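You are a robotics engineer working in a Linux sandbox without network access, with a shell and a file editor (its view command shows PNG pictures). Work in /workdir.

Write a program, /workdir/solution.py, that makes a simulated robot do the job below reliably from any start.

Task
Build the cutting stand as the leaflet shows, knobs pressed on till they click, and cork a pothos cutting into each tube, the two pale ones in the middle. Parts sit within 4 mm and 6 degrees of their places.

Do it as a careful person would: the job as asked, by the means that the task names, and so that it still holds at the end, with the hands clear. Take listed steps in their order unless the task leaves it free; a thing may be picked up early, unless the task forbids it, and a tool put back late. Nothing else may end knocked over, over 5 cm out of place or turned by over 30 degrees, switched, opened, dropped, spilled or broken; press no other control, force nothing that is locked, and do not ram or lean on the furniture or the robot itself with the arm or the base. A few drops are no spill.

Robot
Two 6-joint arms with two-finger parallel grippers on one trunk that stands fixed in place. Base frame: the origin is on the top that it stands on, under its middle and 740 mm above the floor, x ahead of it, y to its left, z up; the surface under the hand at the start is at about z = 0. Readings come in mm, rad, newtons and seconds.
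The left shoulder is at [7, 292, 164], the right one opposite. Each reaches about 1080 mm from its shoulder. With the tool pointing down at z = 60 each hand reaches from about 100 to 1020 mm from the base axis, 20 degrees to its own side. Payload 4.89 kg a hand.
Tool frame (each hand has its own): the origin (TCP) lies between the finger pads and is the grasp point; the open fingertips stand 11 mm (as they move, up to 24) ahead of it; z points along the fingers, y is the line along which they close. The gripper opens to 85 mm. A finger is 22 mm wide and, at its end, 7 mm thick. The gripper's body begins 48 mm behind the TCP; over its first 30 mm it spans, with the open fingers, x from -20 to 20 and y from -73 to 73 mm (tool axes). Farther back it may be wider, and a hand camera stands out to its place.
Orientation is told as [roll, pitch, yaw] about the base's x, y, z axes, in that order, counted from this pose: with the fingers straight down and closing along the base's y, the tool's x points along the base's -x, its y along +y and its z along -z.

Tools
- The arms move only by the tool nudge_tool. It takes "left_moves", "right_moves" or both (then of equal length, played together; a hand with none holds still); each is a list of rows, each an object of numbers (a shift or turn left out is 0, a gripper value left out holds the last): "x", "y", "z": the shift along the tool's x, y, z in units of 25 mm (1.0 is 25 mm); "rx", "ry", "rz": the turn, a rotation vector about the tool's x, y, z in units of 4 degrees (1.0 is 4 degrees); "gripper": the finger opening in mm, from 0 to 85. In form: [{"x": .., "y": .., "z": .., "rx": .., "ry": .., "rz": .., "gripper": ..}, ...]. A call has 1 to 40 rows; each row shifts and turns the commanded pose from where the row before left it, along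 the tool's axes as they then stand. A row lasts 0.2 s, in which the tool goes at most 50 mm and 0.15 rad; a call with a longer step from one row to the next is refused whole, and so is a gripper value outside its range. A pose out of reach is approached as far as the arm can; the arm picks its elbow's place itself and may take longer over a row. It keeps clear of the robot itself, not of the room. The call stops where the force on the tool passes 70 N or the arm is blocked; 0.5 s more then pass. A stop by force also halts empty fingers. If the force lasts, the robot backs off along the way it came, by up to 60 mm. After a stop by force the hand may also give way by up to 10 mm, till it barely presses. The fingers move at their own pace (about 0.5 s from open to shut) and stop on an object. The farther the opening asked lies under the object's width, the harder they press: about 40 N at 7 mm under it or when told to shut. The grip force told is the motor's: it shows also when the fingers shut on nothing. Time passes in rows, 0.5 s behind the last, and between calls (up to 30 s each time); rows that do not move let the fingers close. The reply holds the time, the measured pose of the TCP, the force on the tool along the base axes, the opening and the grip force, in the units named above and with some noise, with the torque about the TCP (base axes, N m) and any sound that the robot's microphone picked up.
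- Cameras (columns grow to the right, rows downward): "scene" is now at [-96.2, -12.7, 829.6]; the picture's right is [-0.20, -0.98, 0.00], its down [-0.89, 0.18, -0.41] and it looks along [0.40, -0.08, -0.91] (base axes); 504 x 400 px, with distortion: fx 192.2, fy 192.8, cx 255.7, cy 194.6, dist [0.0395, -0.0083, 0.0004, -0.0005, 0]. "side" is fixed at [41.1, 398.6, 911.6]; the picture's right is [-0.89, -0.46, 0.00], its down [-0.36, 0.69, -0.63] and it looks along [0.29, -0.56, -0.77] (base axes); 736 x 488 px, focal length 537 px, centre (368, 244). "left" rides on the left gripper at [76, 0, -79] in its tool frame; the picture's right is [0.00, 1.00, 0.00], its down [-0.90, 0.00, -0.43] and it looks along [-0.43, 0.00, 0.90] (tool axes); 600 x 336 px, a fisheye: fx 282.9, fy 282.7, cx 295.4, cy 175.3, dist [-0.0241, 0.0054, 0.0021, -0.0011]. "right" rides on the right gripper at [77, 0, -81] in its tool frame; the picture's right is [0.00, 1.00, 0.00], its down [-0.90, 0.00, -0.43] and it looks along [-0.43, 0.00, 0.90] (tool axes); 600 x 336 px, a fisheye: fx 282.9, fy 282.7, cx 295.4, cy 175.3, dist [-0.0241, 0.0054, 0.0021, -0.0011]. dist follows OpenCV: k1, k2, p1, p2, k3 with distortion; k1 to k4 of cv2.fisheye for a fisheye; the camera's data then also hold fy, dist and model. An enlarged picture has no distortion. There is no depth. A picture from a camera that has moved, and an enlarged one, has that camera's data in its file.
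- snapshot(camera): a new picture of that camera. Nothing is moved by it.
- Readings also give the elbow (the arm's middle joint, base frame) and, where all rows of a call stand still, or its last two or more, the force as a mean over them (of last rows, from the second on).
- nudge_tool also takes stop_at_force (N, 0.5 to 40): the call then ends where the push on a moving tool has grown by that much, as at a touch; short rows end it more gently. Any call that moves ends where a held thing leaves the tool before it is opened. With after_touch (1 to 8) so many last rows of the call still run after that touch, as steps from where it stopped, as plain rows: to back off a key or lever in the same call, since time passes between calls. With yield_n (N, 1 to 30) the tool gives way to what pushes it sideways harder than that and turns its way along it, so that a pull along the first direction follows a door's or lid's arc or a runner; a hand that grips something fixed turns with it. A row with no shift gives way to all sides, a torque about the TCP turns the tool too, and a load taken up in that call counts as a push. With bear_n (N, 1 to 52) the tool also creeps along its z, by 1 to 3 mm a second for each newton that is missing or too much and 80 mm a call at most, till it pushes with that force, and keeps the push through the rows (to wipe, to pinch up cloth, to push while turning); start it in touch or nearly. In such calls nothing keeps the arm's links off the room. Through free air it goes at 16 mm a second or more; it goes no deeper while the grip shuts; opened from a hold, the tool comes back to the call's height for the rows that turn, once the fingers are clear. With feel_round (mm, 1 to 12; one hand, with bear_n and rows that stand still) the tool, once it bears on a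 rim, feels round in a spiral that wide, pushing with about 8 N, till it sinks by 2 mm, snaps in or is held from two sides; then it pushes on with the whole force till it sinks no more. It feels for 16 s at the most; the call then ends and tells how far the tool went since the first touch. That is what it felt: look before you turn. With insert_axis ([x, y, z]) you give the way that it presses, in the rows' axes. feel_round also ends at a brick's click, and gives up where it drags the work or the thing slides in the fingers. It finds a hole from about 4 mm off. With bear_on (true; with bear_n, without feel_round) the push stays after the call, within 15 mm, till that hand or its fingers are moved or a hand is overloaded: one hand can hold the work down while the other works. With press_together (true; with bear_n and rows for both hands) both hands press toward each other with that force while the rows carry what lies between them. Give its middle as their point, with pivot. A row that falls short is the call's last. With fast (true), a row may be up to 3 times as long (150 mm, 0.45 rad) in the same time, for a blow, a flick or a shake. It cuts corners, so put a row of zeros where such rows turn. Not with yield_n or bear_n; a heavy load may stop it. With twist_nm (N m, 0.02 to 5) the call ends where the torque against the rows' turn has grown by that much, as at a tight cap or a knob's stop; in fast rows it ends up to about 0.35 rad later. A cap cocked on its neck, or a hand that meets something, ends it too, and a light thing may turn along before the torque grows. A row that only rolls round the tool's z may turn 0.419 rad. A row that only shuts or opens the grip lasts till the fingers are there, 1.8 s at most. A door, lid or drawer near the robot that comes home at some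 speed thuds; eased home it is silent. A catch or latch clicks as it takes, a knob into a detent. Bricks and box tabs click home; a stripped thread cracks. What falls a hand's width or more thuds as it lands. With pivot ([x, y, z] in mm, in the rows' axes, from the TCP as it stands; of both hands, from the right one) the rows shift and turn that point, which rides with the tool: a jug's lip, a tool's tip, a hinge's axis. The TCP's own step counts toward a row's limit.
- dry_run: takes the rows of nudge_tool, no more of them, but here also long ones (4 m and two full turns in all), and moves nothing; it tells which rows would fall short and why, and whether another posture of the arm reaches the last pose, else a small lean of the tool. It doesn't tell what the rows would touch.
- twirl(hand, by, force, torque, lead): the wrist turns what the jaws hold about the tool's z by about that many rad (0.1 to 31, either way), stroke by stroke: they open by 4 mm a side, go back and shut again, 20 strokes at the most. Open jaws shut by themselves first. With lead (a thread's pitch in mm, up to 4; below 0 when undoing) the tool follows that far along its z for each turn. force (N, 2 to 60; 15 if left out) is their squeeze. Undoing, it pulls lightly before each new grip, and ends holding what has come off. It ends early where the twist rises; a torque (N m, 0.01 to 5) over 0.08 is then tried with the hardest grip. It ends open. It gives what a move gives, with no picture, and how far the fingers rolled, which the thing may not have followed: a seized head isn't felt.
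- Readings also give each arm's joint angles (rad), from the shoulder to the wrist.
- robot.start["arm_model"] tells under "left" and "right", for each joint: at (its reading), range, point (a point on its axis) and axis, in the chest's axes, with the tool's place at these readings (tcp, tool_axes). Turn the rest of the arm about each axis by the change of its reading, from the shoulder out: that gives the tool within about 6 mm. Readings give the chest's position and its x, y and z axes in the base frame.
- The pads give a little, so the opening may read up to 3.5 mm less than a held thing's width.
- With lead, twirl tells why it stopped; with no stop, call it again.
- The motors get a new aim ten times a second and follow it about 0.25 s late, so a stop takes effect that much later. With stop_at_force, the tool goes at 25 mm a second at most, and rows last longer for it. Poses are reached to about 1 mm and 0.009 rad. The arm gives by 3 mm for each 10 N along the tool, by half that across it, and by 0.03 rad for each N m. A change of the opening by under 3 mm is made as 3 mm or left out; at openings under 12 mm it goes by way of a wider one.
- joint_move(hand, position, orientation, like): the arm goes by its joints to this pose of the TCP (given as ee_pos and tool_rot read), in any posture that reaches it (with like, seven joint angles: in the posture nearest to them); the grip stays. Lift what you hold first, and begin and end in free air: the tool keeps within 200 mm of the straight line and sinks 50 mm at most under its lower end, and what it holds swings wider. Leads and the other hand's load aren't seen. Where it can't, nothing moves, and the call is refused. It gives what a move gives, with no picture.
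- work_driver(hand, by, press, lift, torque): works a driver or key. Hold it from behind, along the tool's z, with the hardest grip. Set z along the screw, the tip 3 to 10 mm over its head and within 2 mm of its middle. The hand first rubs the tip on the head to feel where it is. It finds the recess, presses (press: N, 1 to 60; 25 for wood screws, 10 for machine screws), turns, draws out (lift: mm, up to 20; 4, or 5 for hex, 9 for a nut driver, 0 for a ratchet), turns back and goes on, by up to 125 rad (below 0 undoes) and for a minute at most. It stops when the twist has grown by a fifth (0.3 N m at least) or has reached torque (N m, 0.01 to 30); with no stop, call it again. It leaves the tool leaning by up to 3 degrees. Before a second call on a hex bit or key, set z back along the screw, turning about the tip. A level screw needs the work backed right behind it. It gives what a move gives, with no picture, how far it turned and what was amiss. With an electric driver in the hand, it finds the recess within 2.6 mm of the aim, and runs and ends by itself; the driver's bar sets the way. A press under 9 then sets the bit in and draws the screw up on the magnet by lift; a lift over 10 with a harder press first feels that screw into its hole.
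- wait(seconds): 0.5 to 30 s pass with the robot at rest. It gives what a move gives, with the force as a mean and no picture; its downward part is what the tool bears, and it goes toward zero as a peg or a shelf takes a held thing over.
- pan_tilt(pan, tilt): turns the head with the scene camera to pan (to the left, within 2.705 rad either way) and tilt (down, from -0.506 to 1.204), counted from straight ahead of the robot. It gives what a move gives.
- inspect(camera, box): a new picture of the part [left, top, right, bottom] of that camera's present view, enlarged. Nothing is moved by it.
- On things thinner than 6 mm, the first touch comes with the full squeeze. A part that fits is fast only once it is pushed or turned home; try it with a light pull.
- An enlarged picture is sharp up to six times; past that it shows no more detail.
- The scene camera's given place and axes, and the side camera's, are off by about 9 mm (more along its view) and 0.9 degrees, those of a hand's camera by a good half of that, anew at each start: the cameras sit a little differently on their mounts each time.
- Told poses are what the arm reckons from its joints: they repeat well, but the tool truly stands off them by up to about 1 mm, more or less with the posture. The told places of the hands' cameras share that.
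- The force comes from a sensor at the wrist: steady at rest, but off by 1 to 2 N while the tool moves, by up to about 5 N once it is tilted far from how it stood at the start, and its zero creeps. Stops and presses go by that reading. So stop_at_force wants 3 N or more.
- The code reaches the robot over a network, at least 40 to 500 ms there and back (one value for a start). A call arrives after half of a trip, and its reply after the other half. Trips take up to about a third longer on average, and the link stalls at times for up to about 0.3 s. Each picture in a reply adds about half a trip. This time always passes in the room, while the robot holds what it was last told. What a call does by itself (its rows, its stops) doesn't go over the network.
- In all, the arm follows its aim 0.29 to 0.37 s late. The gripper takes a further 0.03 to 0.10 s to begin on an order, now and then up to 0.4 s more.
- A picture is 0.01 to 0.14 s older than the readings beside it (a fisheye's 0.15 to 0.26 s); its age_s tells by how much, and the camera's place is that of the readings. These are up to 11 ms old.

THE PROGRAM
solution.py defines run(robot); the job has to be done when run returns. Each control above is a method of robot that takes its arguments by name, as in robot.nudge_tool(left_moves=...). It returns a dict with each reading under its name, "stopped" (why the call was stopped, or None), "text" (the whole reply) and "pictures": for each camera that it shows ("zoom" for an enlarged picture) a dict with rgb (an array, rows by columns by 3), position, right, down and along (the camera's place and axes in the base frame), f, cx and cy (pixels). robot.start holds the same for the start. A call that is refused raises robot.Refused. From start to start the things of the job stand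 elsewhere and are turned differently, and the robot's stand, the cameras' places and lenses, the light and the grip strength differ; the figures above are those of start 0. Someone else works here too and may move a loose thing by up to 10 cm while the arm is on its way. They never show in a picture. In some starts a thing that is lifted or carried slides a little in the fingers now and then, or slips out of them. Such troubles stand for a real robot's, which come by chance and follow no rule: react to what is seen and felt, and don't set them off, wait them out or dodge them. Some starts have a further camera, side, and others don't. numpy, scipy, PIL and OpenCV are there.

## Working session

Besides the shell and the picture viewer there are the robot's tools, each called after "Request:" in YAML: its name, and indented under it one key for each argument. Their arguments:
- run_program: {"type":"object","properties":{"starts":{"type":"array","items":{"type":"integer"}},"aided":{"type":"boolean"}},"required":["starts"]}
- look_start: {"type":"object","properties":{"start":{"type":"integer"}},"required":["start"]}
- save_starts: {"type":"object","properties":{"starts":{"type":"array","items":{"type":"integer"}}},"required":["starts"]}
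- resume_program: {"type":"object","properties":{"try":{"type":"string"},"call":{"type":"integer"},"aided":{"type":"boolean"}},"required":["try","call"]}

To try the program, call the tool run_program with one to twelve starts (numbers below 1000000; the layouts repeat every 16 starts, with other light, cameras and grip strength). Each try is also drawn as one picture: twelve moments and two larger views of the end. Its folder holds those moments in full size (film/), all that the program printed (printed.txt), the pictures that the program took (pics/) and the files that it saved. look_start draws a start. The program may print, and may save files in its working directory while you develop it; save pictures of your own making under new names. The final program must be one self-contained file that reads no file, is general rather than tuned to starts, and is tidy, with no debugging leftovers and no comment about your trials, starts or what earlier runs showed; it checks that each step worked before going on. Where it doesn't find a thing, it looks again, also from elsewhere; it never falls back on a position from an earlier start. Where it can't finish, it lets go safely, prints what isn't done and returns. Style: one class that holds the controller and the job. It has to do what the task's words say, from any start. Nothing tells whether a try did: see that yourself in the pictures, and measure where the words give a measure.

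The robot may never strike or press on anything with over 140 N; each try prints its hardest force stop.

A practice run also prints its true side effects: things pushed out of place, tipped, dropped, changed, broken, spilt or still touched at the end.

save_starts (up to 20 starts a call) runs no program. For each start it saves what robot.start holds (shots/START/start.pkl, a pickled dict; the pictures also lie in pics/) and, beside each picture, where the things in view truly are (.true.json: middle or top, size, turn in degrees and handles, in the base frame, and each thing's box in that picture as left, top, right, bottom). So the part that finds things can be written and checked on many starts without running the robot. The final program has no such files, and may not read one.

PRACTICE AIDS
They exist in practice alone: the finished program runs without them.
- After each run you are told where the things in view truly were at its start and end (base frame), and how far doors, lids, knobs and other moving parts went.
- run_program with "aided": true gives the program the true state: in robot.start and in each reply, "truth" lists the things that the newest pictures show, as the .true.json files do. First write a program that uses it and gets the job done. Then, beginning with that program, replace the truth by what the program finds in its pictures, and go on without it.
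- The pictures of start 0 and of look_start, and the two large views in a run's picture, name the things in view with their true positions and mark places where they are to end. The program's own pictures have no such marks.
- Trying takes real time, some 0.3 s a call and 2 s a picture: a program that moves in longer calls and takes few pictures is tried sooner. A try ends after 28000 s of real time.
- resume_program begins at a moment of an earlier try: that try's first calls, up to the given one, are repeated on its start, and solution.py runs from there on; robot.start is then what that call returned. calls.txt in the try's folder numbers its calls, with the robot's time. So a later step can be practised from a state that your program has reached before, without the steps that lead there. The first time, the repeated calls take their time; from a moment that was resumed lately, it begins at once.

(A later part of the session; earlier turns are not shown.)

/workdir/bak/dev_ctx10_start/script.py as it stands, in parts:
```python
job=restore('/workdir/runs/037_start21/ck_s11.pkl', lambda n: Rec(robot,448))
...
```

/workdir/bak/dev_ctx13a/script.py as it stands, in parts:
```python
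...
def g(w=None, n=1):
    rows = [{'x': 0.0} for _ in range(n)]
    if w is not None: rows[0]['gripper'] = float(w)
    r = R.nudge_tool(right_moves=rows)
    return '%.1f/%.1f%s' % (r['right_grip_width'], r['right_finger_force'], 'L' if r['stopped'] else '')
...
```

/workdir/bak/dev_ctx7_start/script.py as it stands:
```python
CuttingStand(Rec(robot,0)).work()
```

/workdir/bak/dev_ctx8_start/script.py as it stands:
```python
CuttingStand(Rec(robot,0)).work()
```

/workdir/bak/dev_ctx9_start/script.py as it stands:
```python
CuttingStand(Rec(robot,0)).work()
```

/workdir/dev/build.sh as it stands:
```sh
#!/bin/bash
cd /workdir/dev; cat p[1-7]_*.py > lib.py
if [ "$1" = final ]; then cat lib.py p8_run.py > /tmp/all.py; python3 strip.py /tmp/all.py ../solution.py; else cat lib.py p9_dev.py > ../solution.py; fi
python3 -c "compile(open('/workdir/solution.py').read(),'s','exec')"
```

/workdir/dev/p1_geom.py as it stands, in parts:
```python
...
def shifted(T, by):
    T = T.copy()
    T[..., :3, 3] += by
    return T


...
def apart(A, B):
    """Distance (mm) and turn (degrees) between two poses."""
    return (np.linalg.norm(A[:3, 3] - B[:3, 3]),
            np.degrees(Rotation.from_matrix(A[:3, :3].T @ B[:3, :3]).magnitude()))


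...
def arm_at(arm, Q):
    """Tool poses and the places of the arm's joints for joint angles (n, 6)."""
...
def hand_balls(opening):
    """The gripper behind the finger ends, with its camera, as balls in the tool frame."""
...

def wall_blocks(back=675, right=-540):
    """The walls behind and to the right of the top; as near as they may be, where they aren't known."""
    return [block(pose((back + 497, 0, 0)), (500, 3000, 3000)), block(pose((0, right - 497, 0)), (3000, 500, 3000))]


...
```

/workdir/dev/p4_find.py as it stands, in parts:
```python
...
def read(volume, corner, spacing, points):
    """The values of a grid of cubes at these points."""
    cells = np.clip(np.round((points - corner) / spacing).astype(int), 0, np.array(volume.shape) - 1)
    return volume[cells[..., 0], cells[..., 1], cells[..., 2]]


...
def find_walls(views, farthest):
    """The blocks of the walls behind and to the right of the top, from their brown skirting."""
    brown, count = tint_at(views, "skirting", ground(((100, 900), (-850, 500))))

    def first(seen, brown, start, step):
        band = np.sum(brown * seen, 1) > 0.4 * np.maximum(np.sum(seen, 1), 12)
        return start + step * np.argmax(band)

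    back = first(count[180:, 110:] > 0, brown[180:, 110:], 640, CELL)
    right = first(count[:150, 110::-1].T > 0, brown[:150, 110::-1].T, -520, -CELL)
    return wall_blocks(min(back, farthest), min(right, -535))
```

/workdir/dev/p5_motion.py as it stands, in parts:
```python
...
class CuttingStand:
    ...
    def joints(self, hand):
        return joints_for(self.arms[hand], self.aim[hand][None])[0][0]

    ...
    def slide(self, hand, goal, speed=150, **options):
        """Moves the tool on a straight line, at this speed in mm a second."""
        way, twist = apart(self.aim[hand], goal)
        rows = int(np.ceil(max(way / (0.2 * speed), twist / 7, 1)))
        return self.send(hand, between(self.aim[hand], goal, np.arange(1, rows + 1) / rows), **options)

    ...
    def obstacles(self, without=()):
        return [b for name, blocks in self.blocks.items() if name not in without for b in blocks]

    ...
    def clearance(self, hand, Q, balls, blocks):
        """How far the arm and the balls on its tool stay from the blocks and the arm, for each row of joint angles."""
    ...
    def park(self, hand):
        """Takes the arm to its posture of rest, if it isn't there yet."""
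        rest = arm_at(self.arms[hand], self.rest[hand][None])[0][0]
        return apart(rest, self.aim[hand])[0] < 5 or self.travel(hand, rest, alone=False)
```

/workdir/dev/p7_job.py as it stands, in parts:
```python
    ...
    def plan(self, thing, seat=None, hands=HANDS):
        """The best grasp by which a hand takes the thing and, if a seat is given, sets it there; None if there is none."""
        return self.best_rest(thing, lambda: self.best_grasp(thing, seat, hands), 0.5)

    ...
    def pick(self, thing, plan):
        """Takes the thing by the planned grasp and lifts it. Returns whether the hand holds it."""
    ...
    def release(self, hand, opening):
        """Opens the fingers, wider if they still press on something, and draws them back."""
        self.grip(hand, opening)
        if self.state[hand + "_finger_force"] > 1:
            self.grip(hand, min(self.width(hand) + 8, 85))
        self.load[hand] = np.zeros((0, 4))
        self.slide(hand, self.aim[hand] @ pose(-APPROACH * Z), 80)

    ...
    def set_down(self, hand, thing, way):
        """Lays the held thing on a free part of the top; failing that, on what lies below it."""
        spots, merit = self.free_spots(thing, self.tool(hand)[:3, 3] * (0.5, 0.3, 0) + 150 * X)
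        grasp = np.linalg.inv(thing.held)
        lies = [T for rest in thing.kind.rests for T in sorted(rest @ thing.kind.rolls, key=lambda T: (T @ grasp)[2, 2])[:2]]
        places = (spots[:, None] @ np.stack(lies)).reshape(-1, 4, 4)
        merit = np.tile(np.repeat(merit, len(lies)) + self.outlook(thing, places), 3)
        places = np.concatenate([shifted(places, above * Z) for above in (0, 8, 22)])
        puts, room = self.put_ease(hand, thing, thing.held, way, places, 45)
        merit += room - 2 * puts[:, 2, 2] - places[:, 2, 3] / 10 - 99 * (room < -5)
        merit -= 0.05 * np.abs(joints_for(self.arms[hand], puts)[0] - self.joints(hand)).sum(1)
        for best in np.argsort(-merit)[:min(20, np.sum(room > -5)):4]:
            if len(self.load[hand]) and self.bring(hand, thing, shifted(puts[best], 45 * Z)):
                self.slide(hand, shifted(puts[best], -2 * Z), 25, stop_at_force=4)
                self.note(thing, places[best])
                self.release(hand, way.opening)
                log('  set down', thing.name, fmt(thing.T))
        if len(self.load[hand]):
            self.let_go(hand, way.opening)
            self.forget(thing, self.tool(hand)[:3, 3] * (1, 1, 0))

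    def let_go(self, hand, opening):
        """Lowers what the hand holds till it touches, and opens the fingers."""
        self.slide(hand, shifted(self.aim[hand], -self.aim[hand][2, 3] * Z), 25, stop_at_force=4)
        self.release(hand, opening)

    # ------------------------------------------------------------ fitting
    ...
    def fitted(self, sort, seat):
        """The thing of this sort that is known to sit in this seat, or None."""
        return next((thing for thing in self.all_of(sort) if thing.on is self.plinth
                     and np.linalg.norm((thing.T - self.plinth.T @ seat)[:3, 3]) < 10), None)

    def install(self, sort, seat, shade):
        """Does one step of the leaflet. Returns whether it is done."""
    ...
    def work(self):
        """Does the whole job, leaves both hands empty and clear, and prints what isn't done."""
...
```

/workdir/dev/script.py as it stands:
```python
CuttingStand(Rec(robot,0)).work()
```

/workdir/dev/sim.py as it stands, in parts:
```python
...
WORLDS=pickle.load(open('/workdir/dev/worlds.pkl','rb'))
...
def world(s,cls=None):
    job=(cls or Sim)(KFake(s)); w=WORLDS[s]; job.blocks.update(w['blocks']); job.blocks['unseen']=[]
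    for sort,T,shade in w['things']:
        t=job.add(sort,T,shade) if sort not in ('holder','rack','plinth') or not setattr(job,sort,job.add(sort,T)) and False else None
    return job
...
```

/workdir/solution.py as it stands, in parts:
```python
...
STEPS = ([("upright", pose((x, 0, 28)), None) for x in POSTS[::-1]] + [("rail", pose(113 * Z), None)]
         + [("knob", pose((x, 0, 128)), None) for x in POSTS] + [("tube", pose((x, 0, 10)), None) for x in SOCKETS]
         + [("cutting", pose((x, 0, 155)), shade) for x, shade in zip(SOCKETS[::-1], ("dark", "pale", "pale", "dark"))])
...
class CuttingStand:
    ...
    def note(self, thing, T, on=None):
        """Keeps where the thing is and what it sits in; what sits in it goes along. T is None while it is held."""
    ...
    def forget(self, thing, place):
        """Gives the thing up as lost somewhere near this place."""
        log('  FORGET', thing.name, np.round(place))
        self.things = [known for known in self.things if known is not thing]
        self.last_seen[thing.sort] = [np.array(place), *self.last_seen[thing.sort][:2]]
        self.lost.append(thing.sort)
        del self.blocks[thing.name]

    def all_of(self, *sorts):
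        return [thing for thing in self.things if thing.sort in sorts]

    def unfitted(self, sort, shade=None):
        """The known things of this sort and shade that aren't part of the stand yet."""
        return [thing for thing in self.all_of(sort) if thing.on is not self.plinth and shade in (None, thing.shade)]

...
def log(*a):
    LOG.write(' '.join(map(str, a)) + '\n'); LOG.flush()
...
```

View /workdir/v/a.png

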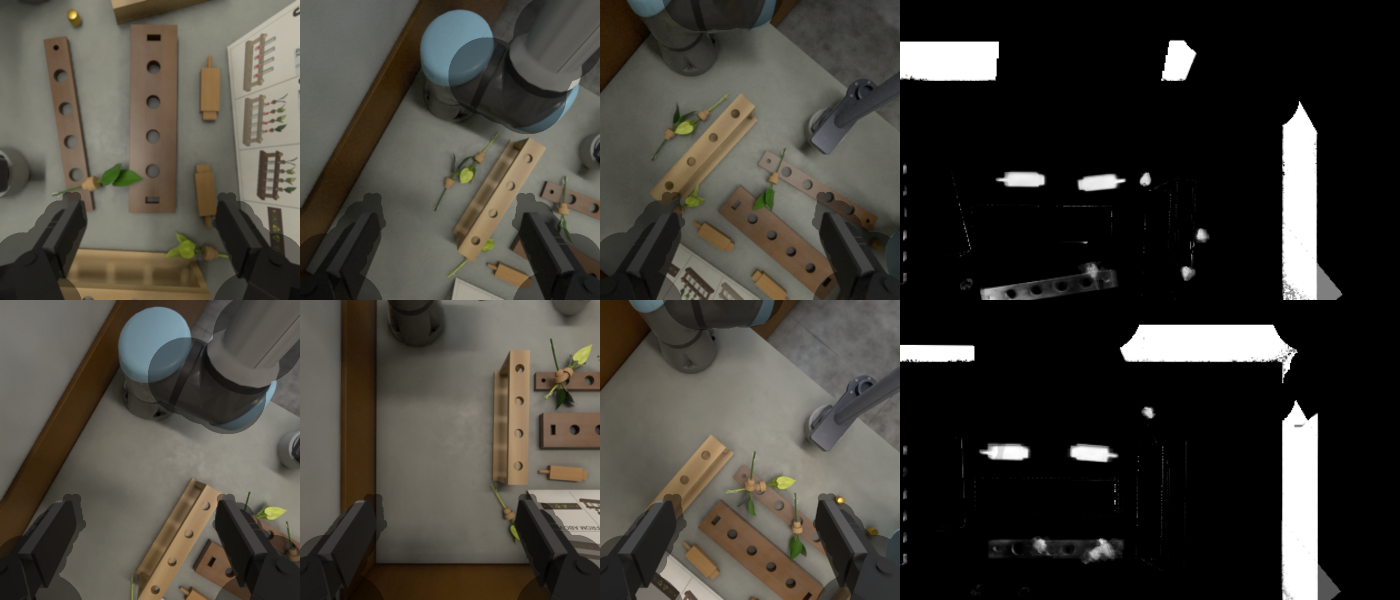

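```bash
cd /workdir; cp -r dev bak/dev_ctx17a 2>/dev/null; python - <<'E'
def sub(p,a,b):
    s=open(p).read(); assert s.count(a)==1,(p,a); open(p,'w').write(s.replace(a,b))
sub('dev/p4_find.py','min(right, -535))','min(right, RIGHT_WALL))')
sub('dev/p1_geom.py','def wall_blocks(back=675, right=-540):','RIGHT_WALL = -540\n\n\ndef wall_blocks(back=675, right=RIGHT_WALL):')
sub('dev/p5_motion.py','''        """Takes the arm to its posture of rest, if it isn't there yet."""
        rest = arm_at(self.arms[hand], self.rest[hand][None])[0][0]
''','''        """Takes the arm to its posture of rest, if it isn't there yet; where that isn't free, a little to one side of it."""
        Q = self.rest[hand] + np.outer((0, 0.15, -0.15, 0.35, -0.35), np.eye(6)[0])
        rests = arm_at(self.arms[hand], Q)[0]
        if apart(rests[0], self.aim[hand])[0] < 5:
            return True
        rest = rests[np.argmax(self.clearance(hand, Q, hand_balls(85), self.obstacles()) > -2)]
''')
sub('dev/p7_job.py','''            self.let_go(hand, way.opening)
            self.forget(thing, self.tool(hand)[:3, 3] * (1, 1, 0))
''','''            tool = self.let_go(hand, way.opening)
            self.failures.append((hand, tool))
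            self.note(thing, tool @ thing.held)
            if thing.on is not self.rack:
                self.forget(thing, tool[:3, 3] * (1, 1, 0))
''')
sub('dev/p7_job.py','''        """Lowers what the hand holds till it touches, and opens the fingers."""
        self.slide(hand, shifted(self.aim[hand], -self.aim[hand][2, 3] * Z), 25, stop_at_force=4)
        self.release(hand, opening)
''','''        """Lowers what the hand holds till it touches, and opens the fingers. Gives the tool's pose at the touch."""
        self.slide(hand, shifted(self.aim[hand], -self.aim[hand][2, 3] * Z), 25, stop_at_force=4)
        tool = self.tool(hand)
        self.release(hand, opening)
        return tool
''')
E
dev/build.sh >/dev/null
cat > /tmp/ts.py <<'E'
NOMAIN=1
exec(open('/workdir/dev/sim.py').read())
s=int(sys.argv[1]); WORLDS[s]=w=pickle.load(open(f'/tmp/w{s}.pkl','rb'))
w['blocks']={k:v for k,v in w['blocks'].items() if k in ('walls','leaflet','other kit')}
LOG=open(f'/tmp/sim{s}.txt','w')
for wall in (-535,-540):
    t0=time.time(); job=world(s); job.grab=25; job.blocks['walls']=wall_blocks(job.blocks['walls'][0][0][0,3]-497,wall)
    print(s,wall,'park',job.park('left'),job.park('right'),np.round(job.joints('right'),2),job.park('right'),flush=True)
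    if wall==-535:
        for sort,seat,_ in STEPS[:5]: job.note(job.unfitted(sort)[0], job.plinth.T@seat, job.plinth)
        t=job.all_of('tube')[0]; plan=job.plan(t,STEPS[5][1]); job.pick(t,plan); slide=job.slide
        job.slide=lambda h,g,*a,**k: slide(h,plan.take if g[2,3]<1 else g,*a,**k)
        job.set_down(plan.hand,t,plan.way); job.slide=slide
        print(' put back',t.on is job.rack,job.lost,[job.install(*x) for x in STEPS[5:9]],flush=True)
    else:
        job.work(); print(' whole job',sum(job.fitted(*x[:2]) is not None for x in STEPS),'of 13',round(time.time()-t0))
E
(timeout 500 python /tmp/ts.py 270 > /tmp/o270 2>&1 &  timeout 500 python /tmp/ts.py 235 > /tmp/o235 2>&1; wait); cat /tmp/o270 /tmp/o235 | cut -c1-300; dev/build.sh final; python dev/lint.py solution.py | tail -4; diff bak/final_v4.py solution.py
```

```text
270 -535 park True True [ 0.15 -0.45  1.25  0.8   1.57  0.  ] True
 put back True [] [True, True, True, True]
270 -540 park True True [ 0.3  -0.45  1.25  0.8   1.57 -0.  ] True
 whole job 13 of 13 124
235 -535 park True True [ 0.15 -0.45  1.25  0.8   1.57 -0.  ] True
 put back True [] [True, True, True, True]
235 -540 park True True [ 0.3  -0.45  1.25  0.8   1.57 -0.  ] True
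 whole job 13 of 13 135
unknown attrs set()
unused methods/attrs {'work'}
unused globals ['run']
long lines 0 lines 2418
308c308,311
< def wall_blocks(back=675, right=-540):
---
> RIGHT_WALL = -540
> 
> 
> def wall_blocks(back=675, right=RIGHT_WALL):
1229c1232
<     return wall_blocks(min(back, farthest), min(right, -535))
---
>     return wall_blocks(min(back, farthest), min(right, RIGHT_WALL))
1441,1442c1444,1449
<         """Takes the arm to its posture of rest, if it isn't there yet."""
<         rest = arm_at(self.arms[hand], self.rest[hand][None])[0][0]
---
>         """Takes the arm to its posture of rest, if it isn't there yet; where that isn't free, a little to one side of it."""
>         Q = self.rest[hand] + np.outer((0, 0.15, -0.15, 0.35, -0.35), np.eye(6)[0])
>         rests = arm_at(self.arms[hand], Q)[0]
>         if apart(rests[0], self.aim[hand])[0] < 5:
>             return True
>         rest = rests[np.argmax(self.clearance(hand, Q, hand_balls(85), self.obstacles()) > -2)]
2124,2125c2131,2135
<             self.let_go(hand, way.opening)
<             self.forget(thing, self.tool(hand)[:3, 3] * (1, 1, 0))
---
>             tool = self.let_go(hand, way.opening)
>             self.failures.append((hand, tool))
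>             self.note(thing, tool @ thing.held)
>             if thing.on is not self.rack:
>                 self.forget(thing, tool[:3, 3] * (1, 1, 0))
2128c2138
<         """Lowers what the hand holds till it touches, and opens the fingers."""
---
>         """Lowers what the hand holds till it touches, and opens the fingers. Gives the tool's pose at the touch."""
2129a2140
>         tool = self.tool(hand)
2130a2142
>         return tool
```

```bash
cd /workdir; cp solution.py bak/final_v5.py; grep -c "log('\|checkpoint\|save_views\|exec(" solution.py
```

```text
0
```

Request:
run_program:
  starts: [267,283,286,302,272,273]

```text
start 267: the program ran to its end; ended at 1608 s after 625 calls; force stops 0; side effects: none; picture: runs/081_start267/film.png
truly, at the start (base frame, mm): stand plinth middle [372.0, 94.0, 14.0], turned -90.0 degrees; wooden upright middle [489.0, 212.0, 9.0], turned 89.0 degrees; wooden upright middle [486.0, -27.0, 9.0], turned -95.0 degrees; tube rail middle [238.0, 76.0, 8.0], turned -90.0 degrees; glass tube middle [325.0, 354.0, 79.0], turned 93.0 degrees; glass tube middle [381.0, 357.0, 79.0], turned 93.0 degrees; glass tube middle [437.0, 359.0, 79.0], turned 93.0 degrees; glass tube middle [493.0, 362.0, 79.0], turned 93.0 degrees; dark pothos cutting middle [242.0, -53.0, 45.0], turned -64.0 degrees; pale pothos cutting middle [229.0, -35.0, 27.0], turned -126.0 degrees; pale pothos cutting middle [592.0, -177.0, 19.0], turned -86.0 degrees; dark pothos cutting middle [250.0, 112.0, 29.0], turned -42.0 degrees; brass knob middle [131.0, 280.0, 12.0], turned 90.0 degrees; brass knob middle [123.0, 160.0, 12.0], turned 93.0 degrees; cutting stand leaflet middle [628.0, 90.0, 133.0], turned -90.0 degrees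; spacer batten middle [325.0, 580.0, 10.0], turned 180.0 degrees
truly, at the end (base frame, mm): stand plinth middle [372.0, 94.0, 14.0], turned -90.0 degrees; wooden upright middle [372.0, 248.0, 76.0], turned 90.0 degrees; wooden upright middle [372.0, -61.0, 76.0], turned -90.0 degrees; tube rail middle [372.0, 94.0, 121.0], turned -90.0 degrees; glass tube middle [372.0, -6.0, 83.0], turned 45.0 degrees; glass tube middle [371.0, 61.0, 83.0], turned 44.0 degrees; glass tube middle [371.0, 127.0, 83.0], turned 60.0 degrees; glass tube middle [372.0, 193.0, 83.0], turned 60.0 degrees; dark pothos cutting middle [372.0, 193.0, 159.0], turned -46.0 degrees; pale pothos cutting middle [374.0, 132.0, 154.0], turned 62.0 degrees; pale pothos cutting middle [366.0, 58.0, 154.0], turned -153.0 degrees; dark pothos cutting middle [373.0, -6.0, 159.0], turned -75.0 degrees; brass knob middle [372.0, 248.0, 140.0], turned 104.0 degrees; brass knob middle [372.0, -61.0, 140.0], turned 96.0 degrees

start 283: the program ran to its end; ended at 1336 s after 528 calls; force stops 0; side effects: none; picture: runs/081_start283/film.png
truly, at the start (base frame, mm): stand plinth middle [372.0, 94.0, 14.0], turned -90.0 degrees; wooden upright middle [489.0, 212.0, 9.0], turned 89.0 degrees; wooden upright middle [486.0, -27.0, 9.0], turned -95.0 degrees; tube rail middle [238.0, 76.0, 8.0], turned -90.0 degrees; glass tube middle [325.0, 354.0, 79.0], turned 93.0 degrees; glass tube middle [381.0, 357.0, 79.0], turned 93.0 degrees; glass tube middle [437.0, 359.0, 79.0], turned 93.0 degrees; glass tube middle [493.0, 362.0, 79.0], turned 93.0 degrees; dark pothos cutting middle [242.0, -53.0, 45.0], turned -64.0 degrees; pale pothos cutting middle [229.0, -35.0, 27.0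], turned -126.0 degrees; pale pothos cutting middle [592.0, -177.0, 19.0], turned -86.0 degrees; dark pothos cutting middle [250.0, 112.0, 29.0], turned -42.0 degrees; brass knob middle [131.0, 280.0, 12.0], turned 90.0 degrees; brass knob middle [123.0, 160.0, 12.0], turned 93.0 degrees; spacer batten middle [382.0, 580.0, 10.0], turned 180.0 degrees; spacer batten middle [325.0, 580.0, 10.0], turned 180.0 degrees
truly, at the end (base frame, mm): stand plinth middle [372.0, 94.0, 14.0], turned -90.0 degrees; wooden upright middle [372.0, 249.0, 76.0], turned 90.0 degrees; wooden upright middle [372.0, -61.0, 76.0], turned -91.0 degrees; tube rail middle [372.0, 94.0, 121.0], turned -90.0 degrees; glass tube middle [372.0, -5.0, 83.0], turned 47.0 degrees; glass tube middle [372.0, 62.0, 83.0], turned 45.0 degrees; glass tube middle [372.0, 126.0, 83.0], turned 60.0 degrees; glass tube middle [372.0, 193.0, 83.0], turned 60.0 degrees; dark pothos cutting middle [372.0, -4.0, 159.0], turned 135.0 degrees; pale pothos cutting middle [374.0, 132.0, 154.0], turned 65.0 degrees; pale pothos cutting middle [376.0, 57.0, 154.0], turned -49.0 degrees; dark pothos cutting middle [373.0, 193.0, 159.0], turned 126.0 degrees; brass knob middle [372.0, 249.0, 140.0], turned 102.0 degrees; brass knob middle [372.0, -61.0, 140.0], turned 93.0 degrees

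start 286: the program ran to its end; ended at 1507 s after 512 calls; force stops 0; side effects: none; picture: runs/081_start286/film.png
truly, at the start (base frame, mm): stand plinth middle [304.0, 103.0, 14.0], turned 89.0 degrees; wooden upright middle [417.0, 169.0, 9.0], turned 89.0 degrees; wooden upright middle [409.0, -47.0, 9.0], turned -139.0 degrees; tube rail middle [136.0, 94.0, 8.0], turned -81.0 degrees; glass tube middle [252.0, 343.0, 79.0], turned 105.0 degrees; glass tube middle [306.0, 357.0, 79.0], turned 105.0 degrees; glass tube middle [360.0, 372.0, 79.0], turned 105.0 degrees; glass tube middle [414.0, 386.0, 79.0], turned 105.0 degrees; dark pothos cutting middle [189.0, -20.0, 32.0], turned 122.0 degrees; pale pothos cutting middle [174.0, -268.0, 11.0], turned 78.0 degrees; pale pothos cutting middle [420.0, -157.0, 9.0], turned 83.0 degrees; dark pothos cutting middle [271.0, -310.0, 14.0], turned -85.0 degrees; brass knob middle [146.0, 309.0, 12.0], turned -103.0 degrees; brass knob middle [-60.0, 310.0, 12.0], turned -149.0 degrees; cutting stand leaflet middle [569.0, 53.0, 133.0], turned -85.0 degrees; tube holder middle [333.0, 365.0, 21.0], turned -75.0 degrees
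truly, at the end (base frame, mm): stand plinth middle [304.0, 103.0, 14.0], turned 89.0 degrees; wooden upright middle [303.0, -52.0, 76.0], turned -91.0 degrees; wooden upright middle [306.0, 258.0, 76.0], turned 90.0 degrees; tube rail middle [304.0, 104.0, 121.0], turned -90.0 degrees; glass tube middle [302.0, 5.0, 83.0], turned 44.0 degrees; glass tube middle [304.0, 71.0, 83.0], turned 45.0 degrees; glass tube middle [303.0, 137.0, 83.0], turned 60.0 degrees; glass tube middle [305.0, 203.0, 83.0], turned 75.0 degrees; dark pothos cutting middle [305.0, 203.0, 159.0], turned -100.0 degrees; pale pothos cutting middle [298.0, 70.0, 154.0], turned -164.0 degrees; pale pothos cutting middle [310.0, 137.0, 154.0], turned 3.0 degrees; dark pothos cutting middle [303.0, 6.0, 159.0], turned 134.0 degrees; brass knob middle [306.0, 258.0, 140.0], turned -103.0 degrees; brass knob middle [303.0, -52.0, 140.0], turned -103.0 degrees

start 302: the program ran to its end; ended at 1419 s after 561 calls; force stops 0; side effects: none; picture: runs/081_start302/film.png
truly, at the start (base frame, mm): stand plinth middle [304.0, 103.0, 14.0], turned 89.0 degrees; wooden upright middle [417.0, 169.0, 9.0], turned 89.0 degrees; wooden upright middle [409.0, -46.0, 9.0], turned -139.0 degrees; tube rail middle [136.0, 94.0, 8.0], turned -81.0 degrees; glass tube middle [252.0, 343.0, 79.0], turned 105.0 degrees; glass tube middle [306.0, 358.0, 79.0], turned 105.0 degrees; glass tube middle [360.0, 372.0, 79.0], turned 105.0 degrees; glass tube middle [414.0, 386.0, 79.0], turned 105.0 degrees; dark pothos cutting middle [189.0, -20.0, 32.0], turned 122.0 degrees; pale pothos cutting middle [175.0, -267.0, 11.0], turned 78.0 degrees; pale pothos cutting middle [420.0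, -157.0, 9.0], turned 83.0 degrees; dark pothos cutting middle [271.0, -310.0, 14.0], turned -85.0 degrees; brass knob middle [146.0, 309.0, 12.0], turned -103.0 degrees; brass knob middle [-60.0, 310.0, 12.0], turned -149.0 degrees; board stack leaflet middle [577.0, 660.0, 133.0], turned -90.0 degrees; cutting stand leaflet middle [569.0, 54.0, 133.0], turned -85.0 degrees
truly, at the end (base frame, mm): stand plinth middle [304.0, 103.0, 14.0], turned 89.0 degrees; wooden upright middle [303.0, -52.0, 76.0], turned -90.0 degrees; wooden upright middle [305.0, 258.0, 76.0], turned 90.0 degrees; tube rail middle [304.0, 104.0, 121.0], turned -90.0 degrees; glass tube middle [303.0, 5.0, 83.0], turned 44.0 degrees; glass tube middle [304.0, 71.0, 83.0], turned 44.0 degrees; glass tube middle [305.0, 137.0, 83.0], turned 59.0 degrees; glass tube middle [304.0, 203.0, 83.0], turned 74.0 degrees; dark pothos cutting middle [304.0, 203.0, 159.0], turned -101.0 degrees; pale pothos cutting middle [302.0, 76.0, 154.0], turned 106.0 degrees; pale pothos cutting middle [309.0, 134.0, 154.0], turned -36.0 degrees; dark pothos cutting middle [303.0, 6.0, 159.0], turned 124.0 degrees; brass knob middle [305.0, 258.0, 140.0], turned -88.0 degrees; brass knob middle [303.0, -52.0, 140.0], turned -106.0 degrees
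The tube slipped out of the left hand as it was lifted.

start 272: the program ran to its end; ended at 1373 s after 603 calls; force stops 0; side effects: none; picture: runs/081_start272/film.png
truly, at the start (base frame, mm): stand plinth middle [336.0, -36.0, 14.0], turned -89.0 degrees; wooden upright middle [422.0, -4.0, 9.0], turned 91.0 degrees; wooden upright middle [464.0, -182.0, 9.0], turned -126.0 degrees; tube rail middle [235.0, -57.0, 8.0], turned -88.0 degrees; glass tube middle [238.0, 208.0, 79.0], turned 91.0 degrees; glass tube middle [294.0, 208.0, 79.0], turned 91.0 degrees; glass tube middle [350.0, 209.0, 79.0], turned 91.0 degrees; glass tube middle [406.0, 210.0, 79.0], turned 91.0 degrees; dark pothos cutting middle [194.0, -364.0, 94.0], turned -144.0 degrees; pale pothos cutting middle [351.0, -456.0, 20.0], turned 104.0 degrees; pale pothos cutting middle [446.0, -486.0, 12.0], turned -24.0 degrees; dark pothos cutting middle [457.0, -281.0, 25.0], turned -18.0 degrees; brass knob middle [61.0, 91.0, 12.0], turned -89.0 degrees; brass knob middle [163.0, -32.0, 12.0], turned 65.0 degrees; cutting holder middle [347.0, -322.0, 51.0], turned -88.0 degrees; cutting stand leaflet middle [634.0, -115.0, 133.0], turned -91.0 degrees
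truly, at the end (base frame, mm): stand plinth middle [336.0, -36.0, 14.0], turned -89.0 degrees; wooden upright middle [334.0, 119.0, 76.0], turned 91.0 degrees; wooden upright middle [338.0, -191.0, 76.0], turned -89.0 degrees; tube rail middle [336.0, -36.0, 121.0], turned -89.0 degrees; glass tube middle [337.0, -135.0, 83.0], turned 61.0 degrees; glass tube middle [337.0, -69.0, 83.0], turned 61.0 degrees; glass tube middle [335.0, -3.0, 83.0], turned 62.0 degrees; glass tube middle [334.0, 62.0, 83.0], turned 60.0 degrees; dark pothos cutting middle [338.0, -135.0, 159.0], turned 57.0 degrees; pale pothos cutting middle [329.0, -3.0, 154.0], turned 180.0 degrees; pale pothos cutting middle [335.0, -73.0, 154.0], turned -116.0 degrees; dark pothos cutting middle [334.0, 63.0, 159.0], turned -135.0 degrees; brass knob middle [334.0, 119.0, 140.0], turned -50.0 degrees; brass knob middle [338.0, -191.0, 140.0], turned 67.0 degrees
The knob slipped out of the left hand as it was carried.
The tube slipped out of the left hand as it was lifted.

start 273: the program ran to its end; ended at 1614 s after 685 calls; force stops 0; side effects: none; picture: runs/081_start273/film.png
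truly, at the start (base frame, mm): stand plinth middle [360.0, -61.0, 14.0], turned -88.0 degrees; wooden upright middle [457.0, 76.0, 9.0], turned 94.0 degrees; wooden upright middle [458.0, -173.0, 9.0], turned -101.0 degrees; tube rail middle [229.0, -70.0, 8.0], turned -89.0 degrees; glass tube middle [209.0, 183.0, 79.0], turned 90.0 degrees; glass tube middle [265.0, 183.0, 79.0], turned 90.0 degrees; glass tube middle [321.0, 184.0, 79.0], turned 90.0 degrees; glass tube middle [377.0, 184.0, 79.0], turned 90.0 degrees; dark pothos cutting middle [303.0, -261.0, 15.0], turned 82.0 degrees; pale pothos cutting middle [224.0, -372.0, 19.0], turned 24.0 degrees; pale pothos cutting middle [456.0, -321.0, 101.0], turned -172.0 degrees; dark pothos cutting middle [568.0, -301.0, 14.0], turned -131.0 degrees; brass knob middle [101.0, 106.0, 12.0], turned 169.0 degrees; brass knob middle [156.0, 42.0, 12.0], turned 129.0 degrees; cutting stand leaflet middle [630.0, -38.0, 133.0], turned -90.0 degrees; cutting holder middle [354.0, -320.0, 51.0], turned -90.0 degrees
truly, at the end (base frame, mm): stand plinth middle [360.0, -61.0, 14.0], turned -88.0 degrees; wooden upright middle [355.0, 94.0, 76.0], turned 92.0 degrees; wooden upright middle [364.0, -216.0, 76.0], turned -88.0 degrees; tube rail middle [359.0, -61.0, 121.0], turned -88.0 degrees; glass tube middle [363.0, -159.0, 83.0], turned 62.0 degrees; glass tube middle [360.0, -93.0, 83.0], turned 62.0 degrees; glass tube middle [358.0, -29.0, 83.0], turned 77.0 degrees; glass tube middle [356.0, 38.0, 83.0], turned 77.0 degrees; dark pothos cutting middle [356.0, 37.0, 159.0], turned 129.0 degrees; pale pothos cutting middle [358.0, -89.0, 154.0], turned 122.0 degrees; pale pothos cutting middle [363.0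, -32.0, 154.0], turned -43.0 degrees; dark pothos cutting middle [364.0, -159.0, 159.0], turned -142.0 degrees; brass knob middle [354.0, 94.0, 141.0], turned -159.0 degrees; brass knob middle [364.0, -216.0, 140.0], turned 85.0 degrees
The cutting slipped out of the right hand as it was carried.
```

Request:
run_program:
  starts: [274,275,276,277,278,279]

```text
start 274: the program ran to its end; ended at 1298 s after 497 calls; force stops 0; side effects: none; picture: runs/082_start274/film.png
truly, at the start (base frame, mm): stand plinth middle [362.0, -53.0, 14.0], turned -87.0 degrees; wooden upright middle [458.0, 42.0, 9.0], turned 97.0 degrees; wooden upright middle [484.0, -117.0, 9.0], turned -83.0 degrees; tube rail middle [206.0, -24.0, 8.0], turned -93.0 degrees; glass tube middle [361.0, 229.0, 79.0], turned 87.0 degrees; glass tube middle [417.0, 226.0, 79.0], turned 87.0 degrees; glass tube middle [473.0, 224.0, 79.0], turned 87.0 degrees; glass tube middle [529.0, 221.0, 79.0], turned 87.0 degrees; dark pothos cutting middle [196.0, -24.0, 30.0], turned -139.0 degrees; pale pothos cutting middle [149.0, -172.0, 19.0], turned 46.0 degrees; pale pothos cutting middle [547.0, -376.0, 11.0], turned 169.0 degrees; dark pothos cutting middle [505.0, -414.0, 26.0], turned 103.0 degrees; brass knob middle [254.0, 196.0, 12.0], turned 152.0 degrees; brass knob middle [109.0, 197.0, 12.0], turned 109.0 degrees; tube holder middle [445.0, 225.0, 21.0], turned -93.0 degrees; board stack leaflet middle [628.0, 510.0, 133.0], turned -90.0 degrees
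truly, at the end (base frame, mm): stand plinth middle [362.0, -53.0, 14.0], turned -87.0 degrees; wooden upright middle [355.0, 101.0, 76.0], turned 93.0 degrees; wooden upright middle [369.0, -208.0, 76.0], turned -87.0 degrees; tube rail middle [362.0, -53.0, 121.0], turned -87.0 degrees; glass tube middle [357.0, 46.0, 83.0], turned 63.0 degrees; glass tube middle [361.0, -20.0, 83.0], turned 61.0 degrees; glass tube middle [364.0, -86.0, 83.0], turned 48.0 degrees; glass tube middle [367.0, -152.0, 83.0], turned 48.0 degrees; dark pothos cutting middle [358.0, 46.0, 159.0], turned 176.0 degrees; pale pothos cutting middle [357.0, -23.0, 154.0], turned -152.0 degrees; pale pothos cutting middle [367.0, -91.0, 154.0], turned -60.0 degrees; dark pothos cutting middle [367.0, -152.0, 159.0], turned -127.0 degrees; brass knob middle [369.0, -208.0, 140.0], turned 124.0 degrees; brass knob middle [355.0, 101.0, 140.0], turned 125.0 degrees

start 275: the program ran to its end; ended at 1204 s after 483 calls; force stops 0; side effects: none; picture: runs/082_start275/film.png
truly, at the start (base frame, mm): stand plinth middle [351.0, 20.0, 14.0], turned -80.0 degrees; wooden upright middle [495.0, 94.0, 9.0], turned 93.0 degrees; wooden upright middle [479.0, -93.0, 9.0], turned -93.0 degrees; tube rail middle [231.0, 27.0, 8.0], turned -89.0 degrees; glass tube middle [302.0, 292.0, 79.0], turned 107.0 degrees; glass tube middle [356.0, 309.0, 79.0], turned 107.0 degrees; glass tube middle [409.0, 325.0, 79.0], turned 107.0 degrees; glass tube middle [463.0, 342.0, 79.0], turned 107.0 degrees; dark pothos cutting middle [113.0, -241.0, 14.0], turned -83.0 degrees; pale pothos cutting middle [313.0, -220.0, 101.0], turned -175.0 degrees; pale pothos cutting middle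 [418.0, -340.0, 12.0], turned 124.0 degrees; dark pothos cutting middle [118.0, -124.0, 14.0], turned 104.0 degrees; brass knob middle [179.0, 344.0, 12.0], turned -160.0 degrees; brass knob middle [131.0, 160.0, 12.0], turned 31.0 degrees; board stack leaflet middle [628.0, 610.0, 133.0], turned -90.0 degrees; spacer batten middle [496.0, 530.0, 10.0], turned -180.0 degrees
truly, at the end (base frame, mm): stand plinth middle [351.0, 20.0, 14.0], turned -80.0 degrees; wooden upright middle [323.0, 172.0, 76.0], turned 101.0 degrees; wooden upright middle [379.0, -133.0, 76.0], turned -80.0 degrees; tube rail middle [352.0, 20.0, 121.0], turned -80.0 degrees; glass tube middle [370.0, -78.0, 83.0], turned 55.0 degrees; glass tube middle [357.0, -12.0, 83.0], turned 56.0 degrees; glass tube middle [345.0, 52.0, 83.0], turned 70.0 degrees; glass tube middle [334.0, 117.0, 83.0], turned 70.0 degrees; dark pothos cutting middle [370.0, -77.0, 159.0], turned 131.0 degrees; pale pothos cutting middle [352.0, -11.0, 154.0], turned 164.0 degrees; pale pothos cutting middle [348.0, 48.0, 154.0], turned -52.0 degrees; dark pothos cutting middle [333.0, 117.0, 159.0], turned 155.0 degrees; brass knob middle [323.0, 172.0, 140.0], turned -178.0 degrees; brass knob middle [379.0, -133.0, 140.0], turned 26.0 degrees

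start 276: the program ran to its end; ended at 1553 s after 553 calls; force stops 0; side effects: none; picture: runs/082_start276/film.png
truly, at the start (base frame, mm): stand plinth middle [346.0, 52.0, 14.0], turned -94.0 degrees; wooden upright middle [457.0, 191.0, 9.0], turned 96.0 degrees; wooden upright middle [471.0, -41.0, 9.0], turned -92.0 degrees; tube rail middle [229.0, 9.0, 8.0], turned -89.0 degrees; glass tube middle [266.0, 348.0, 79.0], turned 88.0 degrees; glass tube middle [322.0, 347.0, 79.0], turned 88.0 degrees; glass tube middle [378.0, 345.0, 79.0], turned 88.0 degrees; glass tube middle [434.0, 343.0, 79.0], turned 88.0 degrees; dark pothos cutting middle [153.0, -123.0, 14.0], turned -133.0 degrees; pale pothos cutting middle [114.0, 23.0, 33.0], turned 48.0 degrees; pale pothos cutting middle [626.0, -215.0, 12.0], turned -6.0 degrees; dark pothos cutting middle [357.0, -277.0, 21.0], turned -151.0 degrees; brass knob middle [88.0, 195.0, 12.0], turned 147.0 degrees; board stack leaflet middle [628.0, 610.0, 133.0], turned -90.0 degrees; cutting holder middle [353.0, -242.0, 51.0], turned -90.0 degrees; spacer batten middle [496.0, 530.0, 10.0], turned -180.0 degrees
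truly, at the end (base frame, mm): stand plinth middle [346.0, 52.0, 14.0], turned -94.0 degrees; wooden upright middle [336.0, -103.0, 76.0], turned -94.0 degrees; wooden upright middle [356.0, 207.0, 76.0], turned 86.0 degrees; tube rail middle [346.0, 52.0, 121.0], turned -94.0 degrees; glass tube middle [352.0, 150.0, 83.0], turned 42.0 degrees; glass tube middle [347.0, 84.0, 83.0], turned 41.0 degrees; glass tube middle [344.0, 18.0, 83.0], turned 41.0 degrees; glass tube middle [339.0, -47.0, 83.0], turned 41.0 degrees; dark pothos cutting middle [352.0, 150.0, 159.0], turned 47.0 degrees; pale pothos cutting middle [352.0, 88.0, 154.0], turned 38.0 degrees; pale pothos cutting middle [346.0, 23.0, 154.0], turned 68.0 degrees; dark pothos cutting middle [339.0, -46.0, 159.0], turned -134.0 degrees; brass knob middle [356.0, 207.0, 140.0], turned 31.0 degrees; brass knob middle [336.0, -103.0, 140.0], turned 143.0 degrees

start 277: the program ran to its end; ended at 1052 s after 435 calls; force stops 0; side effects: none; picture: runs/082_start277/film.png
truly, at the start (base frame, mm): stand plinth middle [359.0, 38.0, 14.0], turned -92.0 degrees; wooden upright middle [457.0, 126.0, 9.0], turned 78.0 degrees; wooden upright middle [468.0, -29.0, 9.0], turned -83.0 degrees; tube rail middle [252.0, 51.0, 8.0], turned -86.0 degrees; glass tube middle [339.0, 330.0, 79.0], turned 96.0 degrees; glass tube middle [395.0, 333.0, 79.0], turned 92.0 degrees; glass tube middle [451.0, 335.0, 79.0], turned 92.0 degrees; glass tube middle [507.0, 338.0, 79.0], turned 92.0 degrees; dark pothos cutting middle [11.0, -146.0, 14.0], turned -74.0 degrees; pale pothos cutting middle [247.0, -229.0, 101.0], turned 168.0 degrees; pale pothos cutting middle [430.0, -387.0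, 12.0], turned -166.0 degrees; dark pothos cutting middle [170.0, 20.0, 14.0], turned 29.0 degrees; brass knob middle [191.0, 260.0, 12.0], turned -50.0 degrees; brass knob middle [36.0, 123.0, 12.0], turned 33.0 degrees; cutting holder middle [287.0, -237.0, 51.0], turned -101.0 degrees; cutting stand leaflet middle [608.0, -23.0, 133.0], turned -90.0 degrees
truly, at the end (base frame, mm): stand plinth middle [359.0, 38.0, 14.0], turned -92.0 degrees; wooden upright middle [365.0, 193.0, 76.0], turned 88.0 degrees; wooden upright middle [353.0, -117.0, 76.0], turned -92.0 degrees; tube rail middle [359.0, 38.0, 121.0], turned -92.0 degrees; glass tube middle [355.0, -62.0, 83.0], turned 45.0 degrees; glass tube middle [357.0, 6.0, 83.0], turned 44.0 degrees; glass tube middle [359.0, 72.0, 83.0], turned 58.0 degrees; glass tube middle [362.0, 137.0, 83.0], turned 58.0 degrees; dark pothos cutting middle [362.0, 137.0, 159.0], turned -131.0 degrees; pale pothos cutting middle [361.0, 67.0, 154.0], turned -74.0 degrees; pale pothos cutting middle [360.0, 1.0, 154.0], turned -65.0 degrees; dark pothos cutting middle [354.0, -61.0, 159.0], turned -27.0 degrees; brass knob middle [365.0, 193.0, 140.0], turned -50.0 degrees; brass knob middle [353.0, -117.0, 140.0], turned 47.0 degrees
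The tube slipped out of the left hand as it was lifted.

start 278: the program ran to its end; ended at 1183 s after 476 calls; force stops 0; side effects: none; picture: runs/082_start278/film.png
truly, at the start (base frame, mm): stand plinth middle [368.0, -77.0, 14.0], turned -90.0 degrees; wooden upright middle [490.0, 39.0, 9.0], turned 91.0 degrees; wooden upright middle [473.0, -107.0, 9.0], turned -88.0 degrees; tube rail middle [221.0, -21.0, 8.0], turned -83.0 degrees; glass tube middle [312.0, 195.0, 79.0], turned 89.0 degrees; glass tube middle [368.0, 194.0, 79.0], turned 89.0 degrees; glass tube middle [424.0, 193.0, 79.0], turned 89.0 degrees; glass tube middle [480.0, 191.0, 79.0], turned 89.0 degrees; dark pothos cutting middle [153.0, -11.0, 19.0], turned -115.0 degrees; pale pothos cutting middle [358.0, -154.0, 36.0], turned -78.0 degrees; pale pothos cutting middle [483.0, -331.0, 101.0], turned -158.0 degrees; dark pothos cutting middle [192.0, -271.0, 14.0], turned 125.0 degrees; brass knob middle [224.0, 226.0, 12.0], turned -137.0 degrees; brass knob middle [107.0, -109.0, 12.0], turned -120.0 degrees; cutting stand leaflet middle [628.0, -60.0, 133.0], turned -90.0 degrees; board stack leaflet middle [628.0, 510.0, 133.0], turned -90.0 degrees
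truly, at the end (base frame, mm): stand plinth middle [368.0, -77.0, 14.0], turned -90.0 degrees; wooden upright middle [367.0, -232.0, 76.0], turned -91.0 degrees; wooden upright middle [369.0, 78.0, 76.0], turned 90.0 degrees; tube rail middle [368.0, -77.0, 121.0], turned -91.0 degrees; glass tube middle [369.0, 22.0, 83.0], turned 74.0 degrees; glass tube middle [368.0, -44.0, 83.0], turned 59.0 degrees; glass tube middle [367.0, -110.0, 83.0], turned 59.0 degrees; glass tube middle [367.0, -175.0, 83.0], turned 59.0 degrees; dark pothos cutting middle [367.0, -175.0, 159.0], turned -130.0 degrees; pale pothos cutting middle [367.0, -39.0, 154.0], turned 106.0 degrees; pale pothos cutting middle [368.0, -115.0, 154.0], turned -93.0 degrees; dark pothos cutting middle [369.0, 22.0, 159.0], turned 49.0 degrees; brass knob middle [369.0, 78.0, 140.0], turned -153.0 degrees; brass knob middle [367.0, -232.0, 140.0], turned -166.0 degrees

start 279: the program ran to its end; ended at 1207 s after 493 calls; force stops 0; side effects: none; picture: runs/082_start279/film.png
truly, at the start (base frame, mm): stand plinth middle [335.0, 19.0, 14.0], turned -87.0 degrees; wooden upright middle [467.0, 133.0, 9.0], turned 87.0 degrees; wooden upright middle [467.0, -56.0, 9.0], turned -96.0 degrees; tube rail middle [168.0, 72.0, 8.0], turned 102.0 degrees; glass tube middle [304.0, 277.0, 79.0], turned 93.0 degrees; glass tube middle [360.0, 280.0, 79.0], turned 93.0 degrees; glass tube middle [416.0, 283.0, 79.0], turned 93.0 degrees; glass tube middle [472.0, 286.0, 79.0], turned 93.0 degrees; dark pothos cutting middle [123.0, 87.0, 19.0], turned -114.0 degrees; pale pothos cutting middle [201.0, -110.0, 28.0], turned -103.0 degrees; pale pothos cutting middle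 [404.0, -233.0, 101.0], turned -156.0 degrees; dark pothos cutting middle [448.0, -341.0, 14.0], turned 128.0 degrees; brass knob middle [186.0, 358.0, 12.0], turned 96.0 degrees; brass knob middle [240.0, 355.0, 12.0], turned -135.0 degrees; board stack leaflet middle [628.0, 610.0, 133.0], turned -90.0 degrees; spacer batten middle [496.0, 530.0, 10.0], turned -180.0 degrees
truly, at the end (base frame, mm): stand plinth middle [335.0, 19.0, 14.0], turned -87.0 degrees; wooden upright middle [344.0, -135.0, 76.0], turned -87.0 degrees; wooden upright middle [326.0, 174.0, 76.0], turned 93.0 degrees; tube rail middle [335.0, 19.0, 121.0], turned 94.0 degrees; glass tube middle [340.0, -80.0, 83.0], turned 46.0 degrees; glass tube middle [337.0, -14.0, 83.0], turned 48.0 degrees; glass tube middle [332.0, 53.0, 83.0], turned 63.0 degrees; glass tube middle [329.0, 119.0, 83.0], turned 62.0 degrees; dark pothos cutting middle [328.0, 119.0, 159.0], turned -30.0 degrees; pale pothos cutting middle [328.0, 49.0, 154.0], turned -136.0 degrees; pale pothos cutting middle [341.0, -16.0, 154.0], turned -23.0 degrees; dark pothos cutting middle [340.0, -79.0, 159.0], turned -157.0 degrees; brass knob middle [326.0, 174.0, 140.0], turned 68.0 degrees; brass knob middle [344.0, -135.0, 140.0], turned 169.0 degrees
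```

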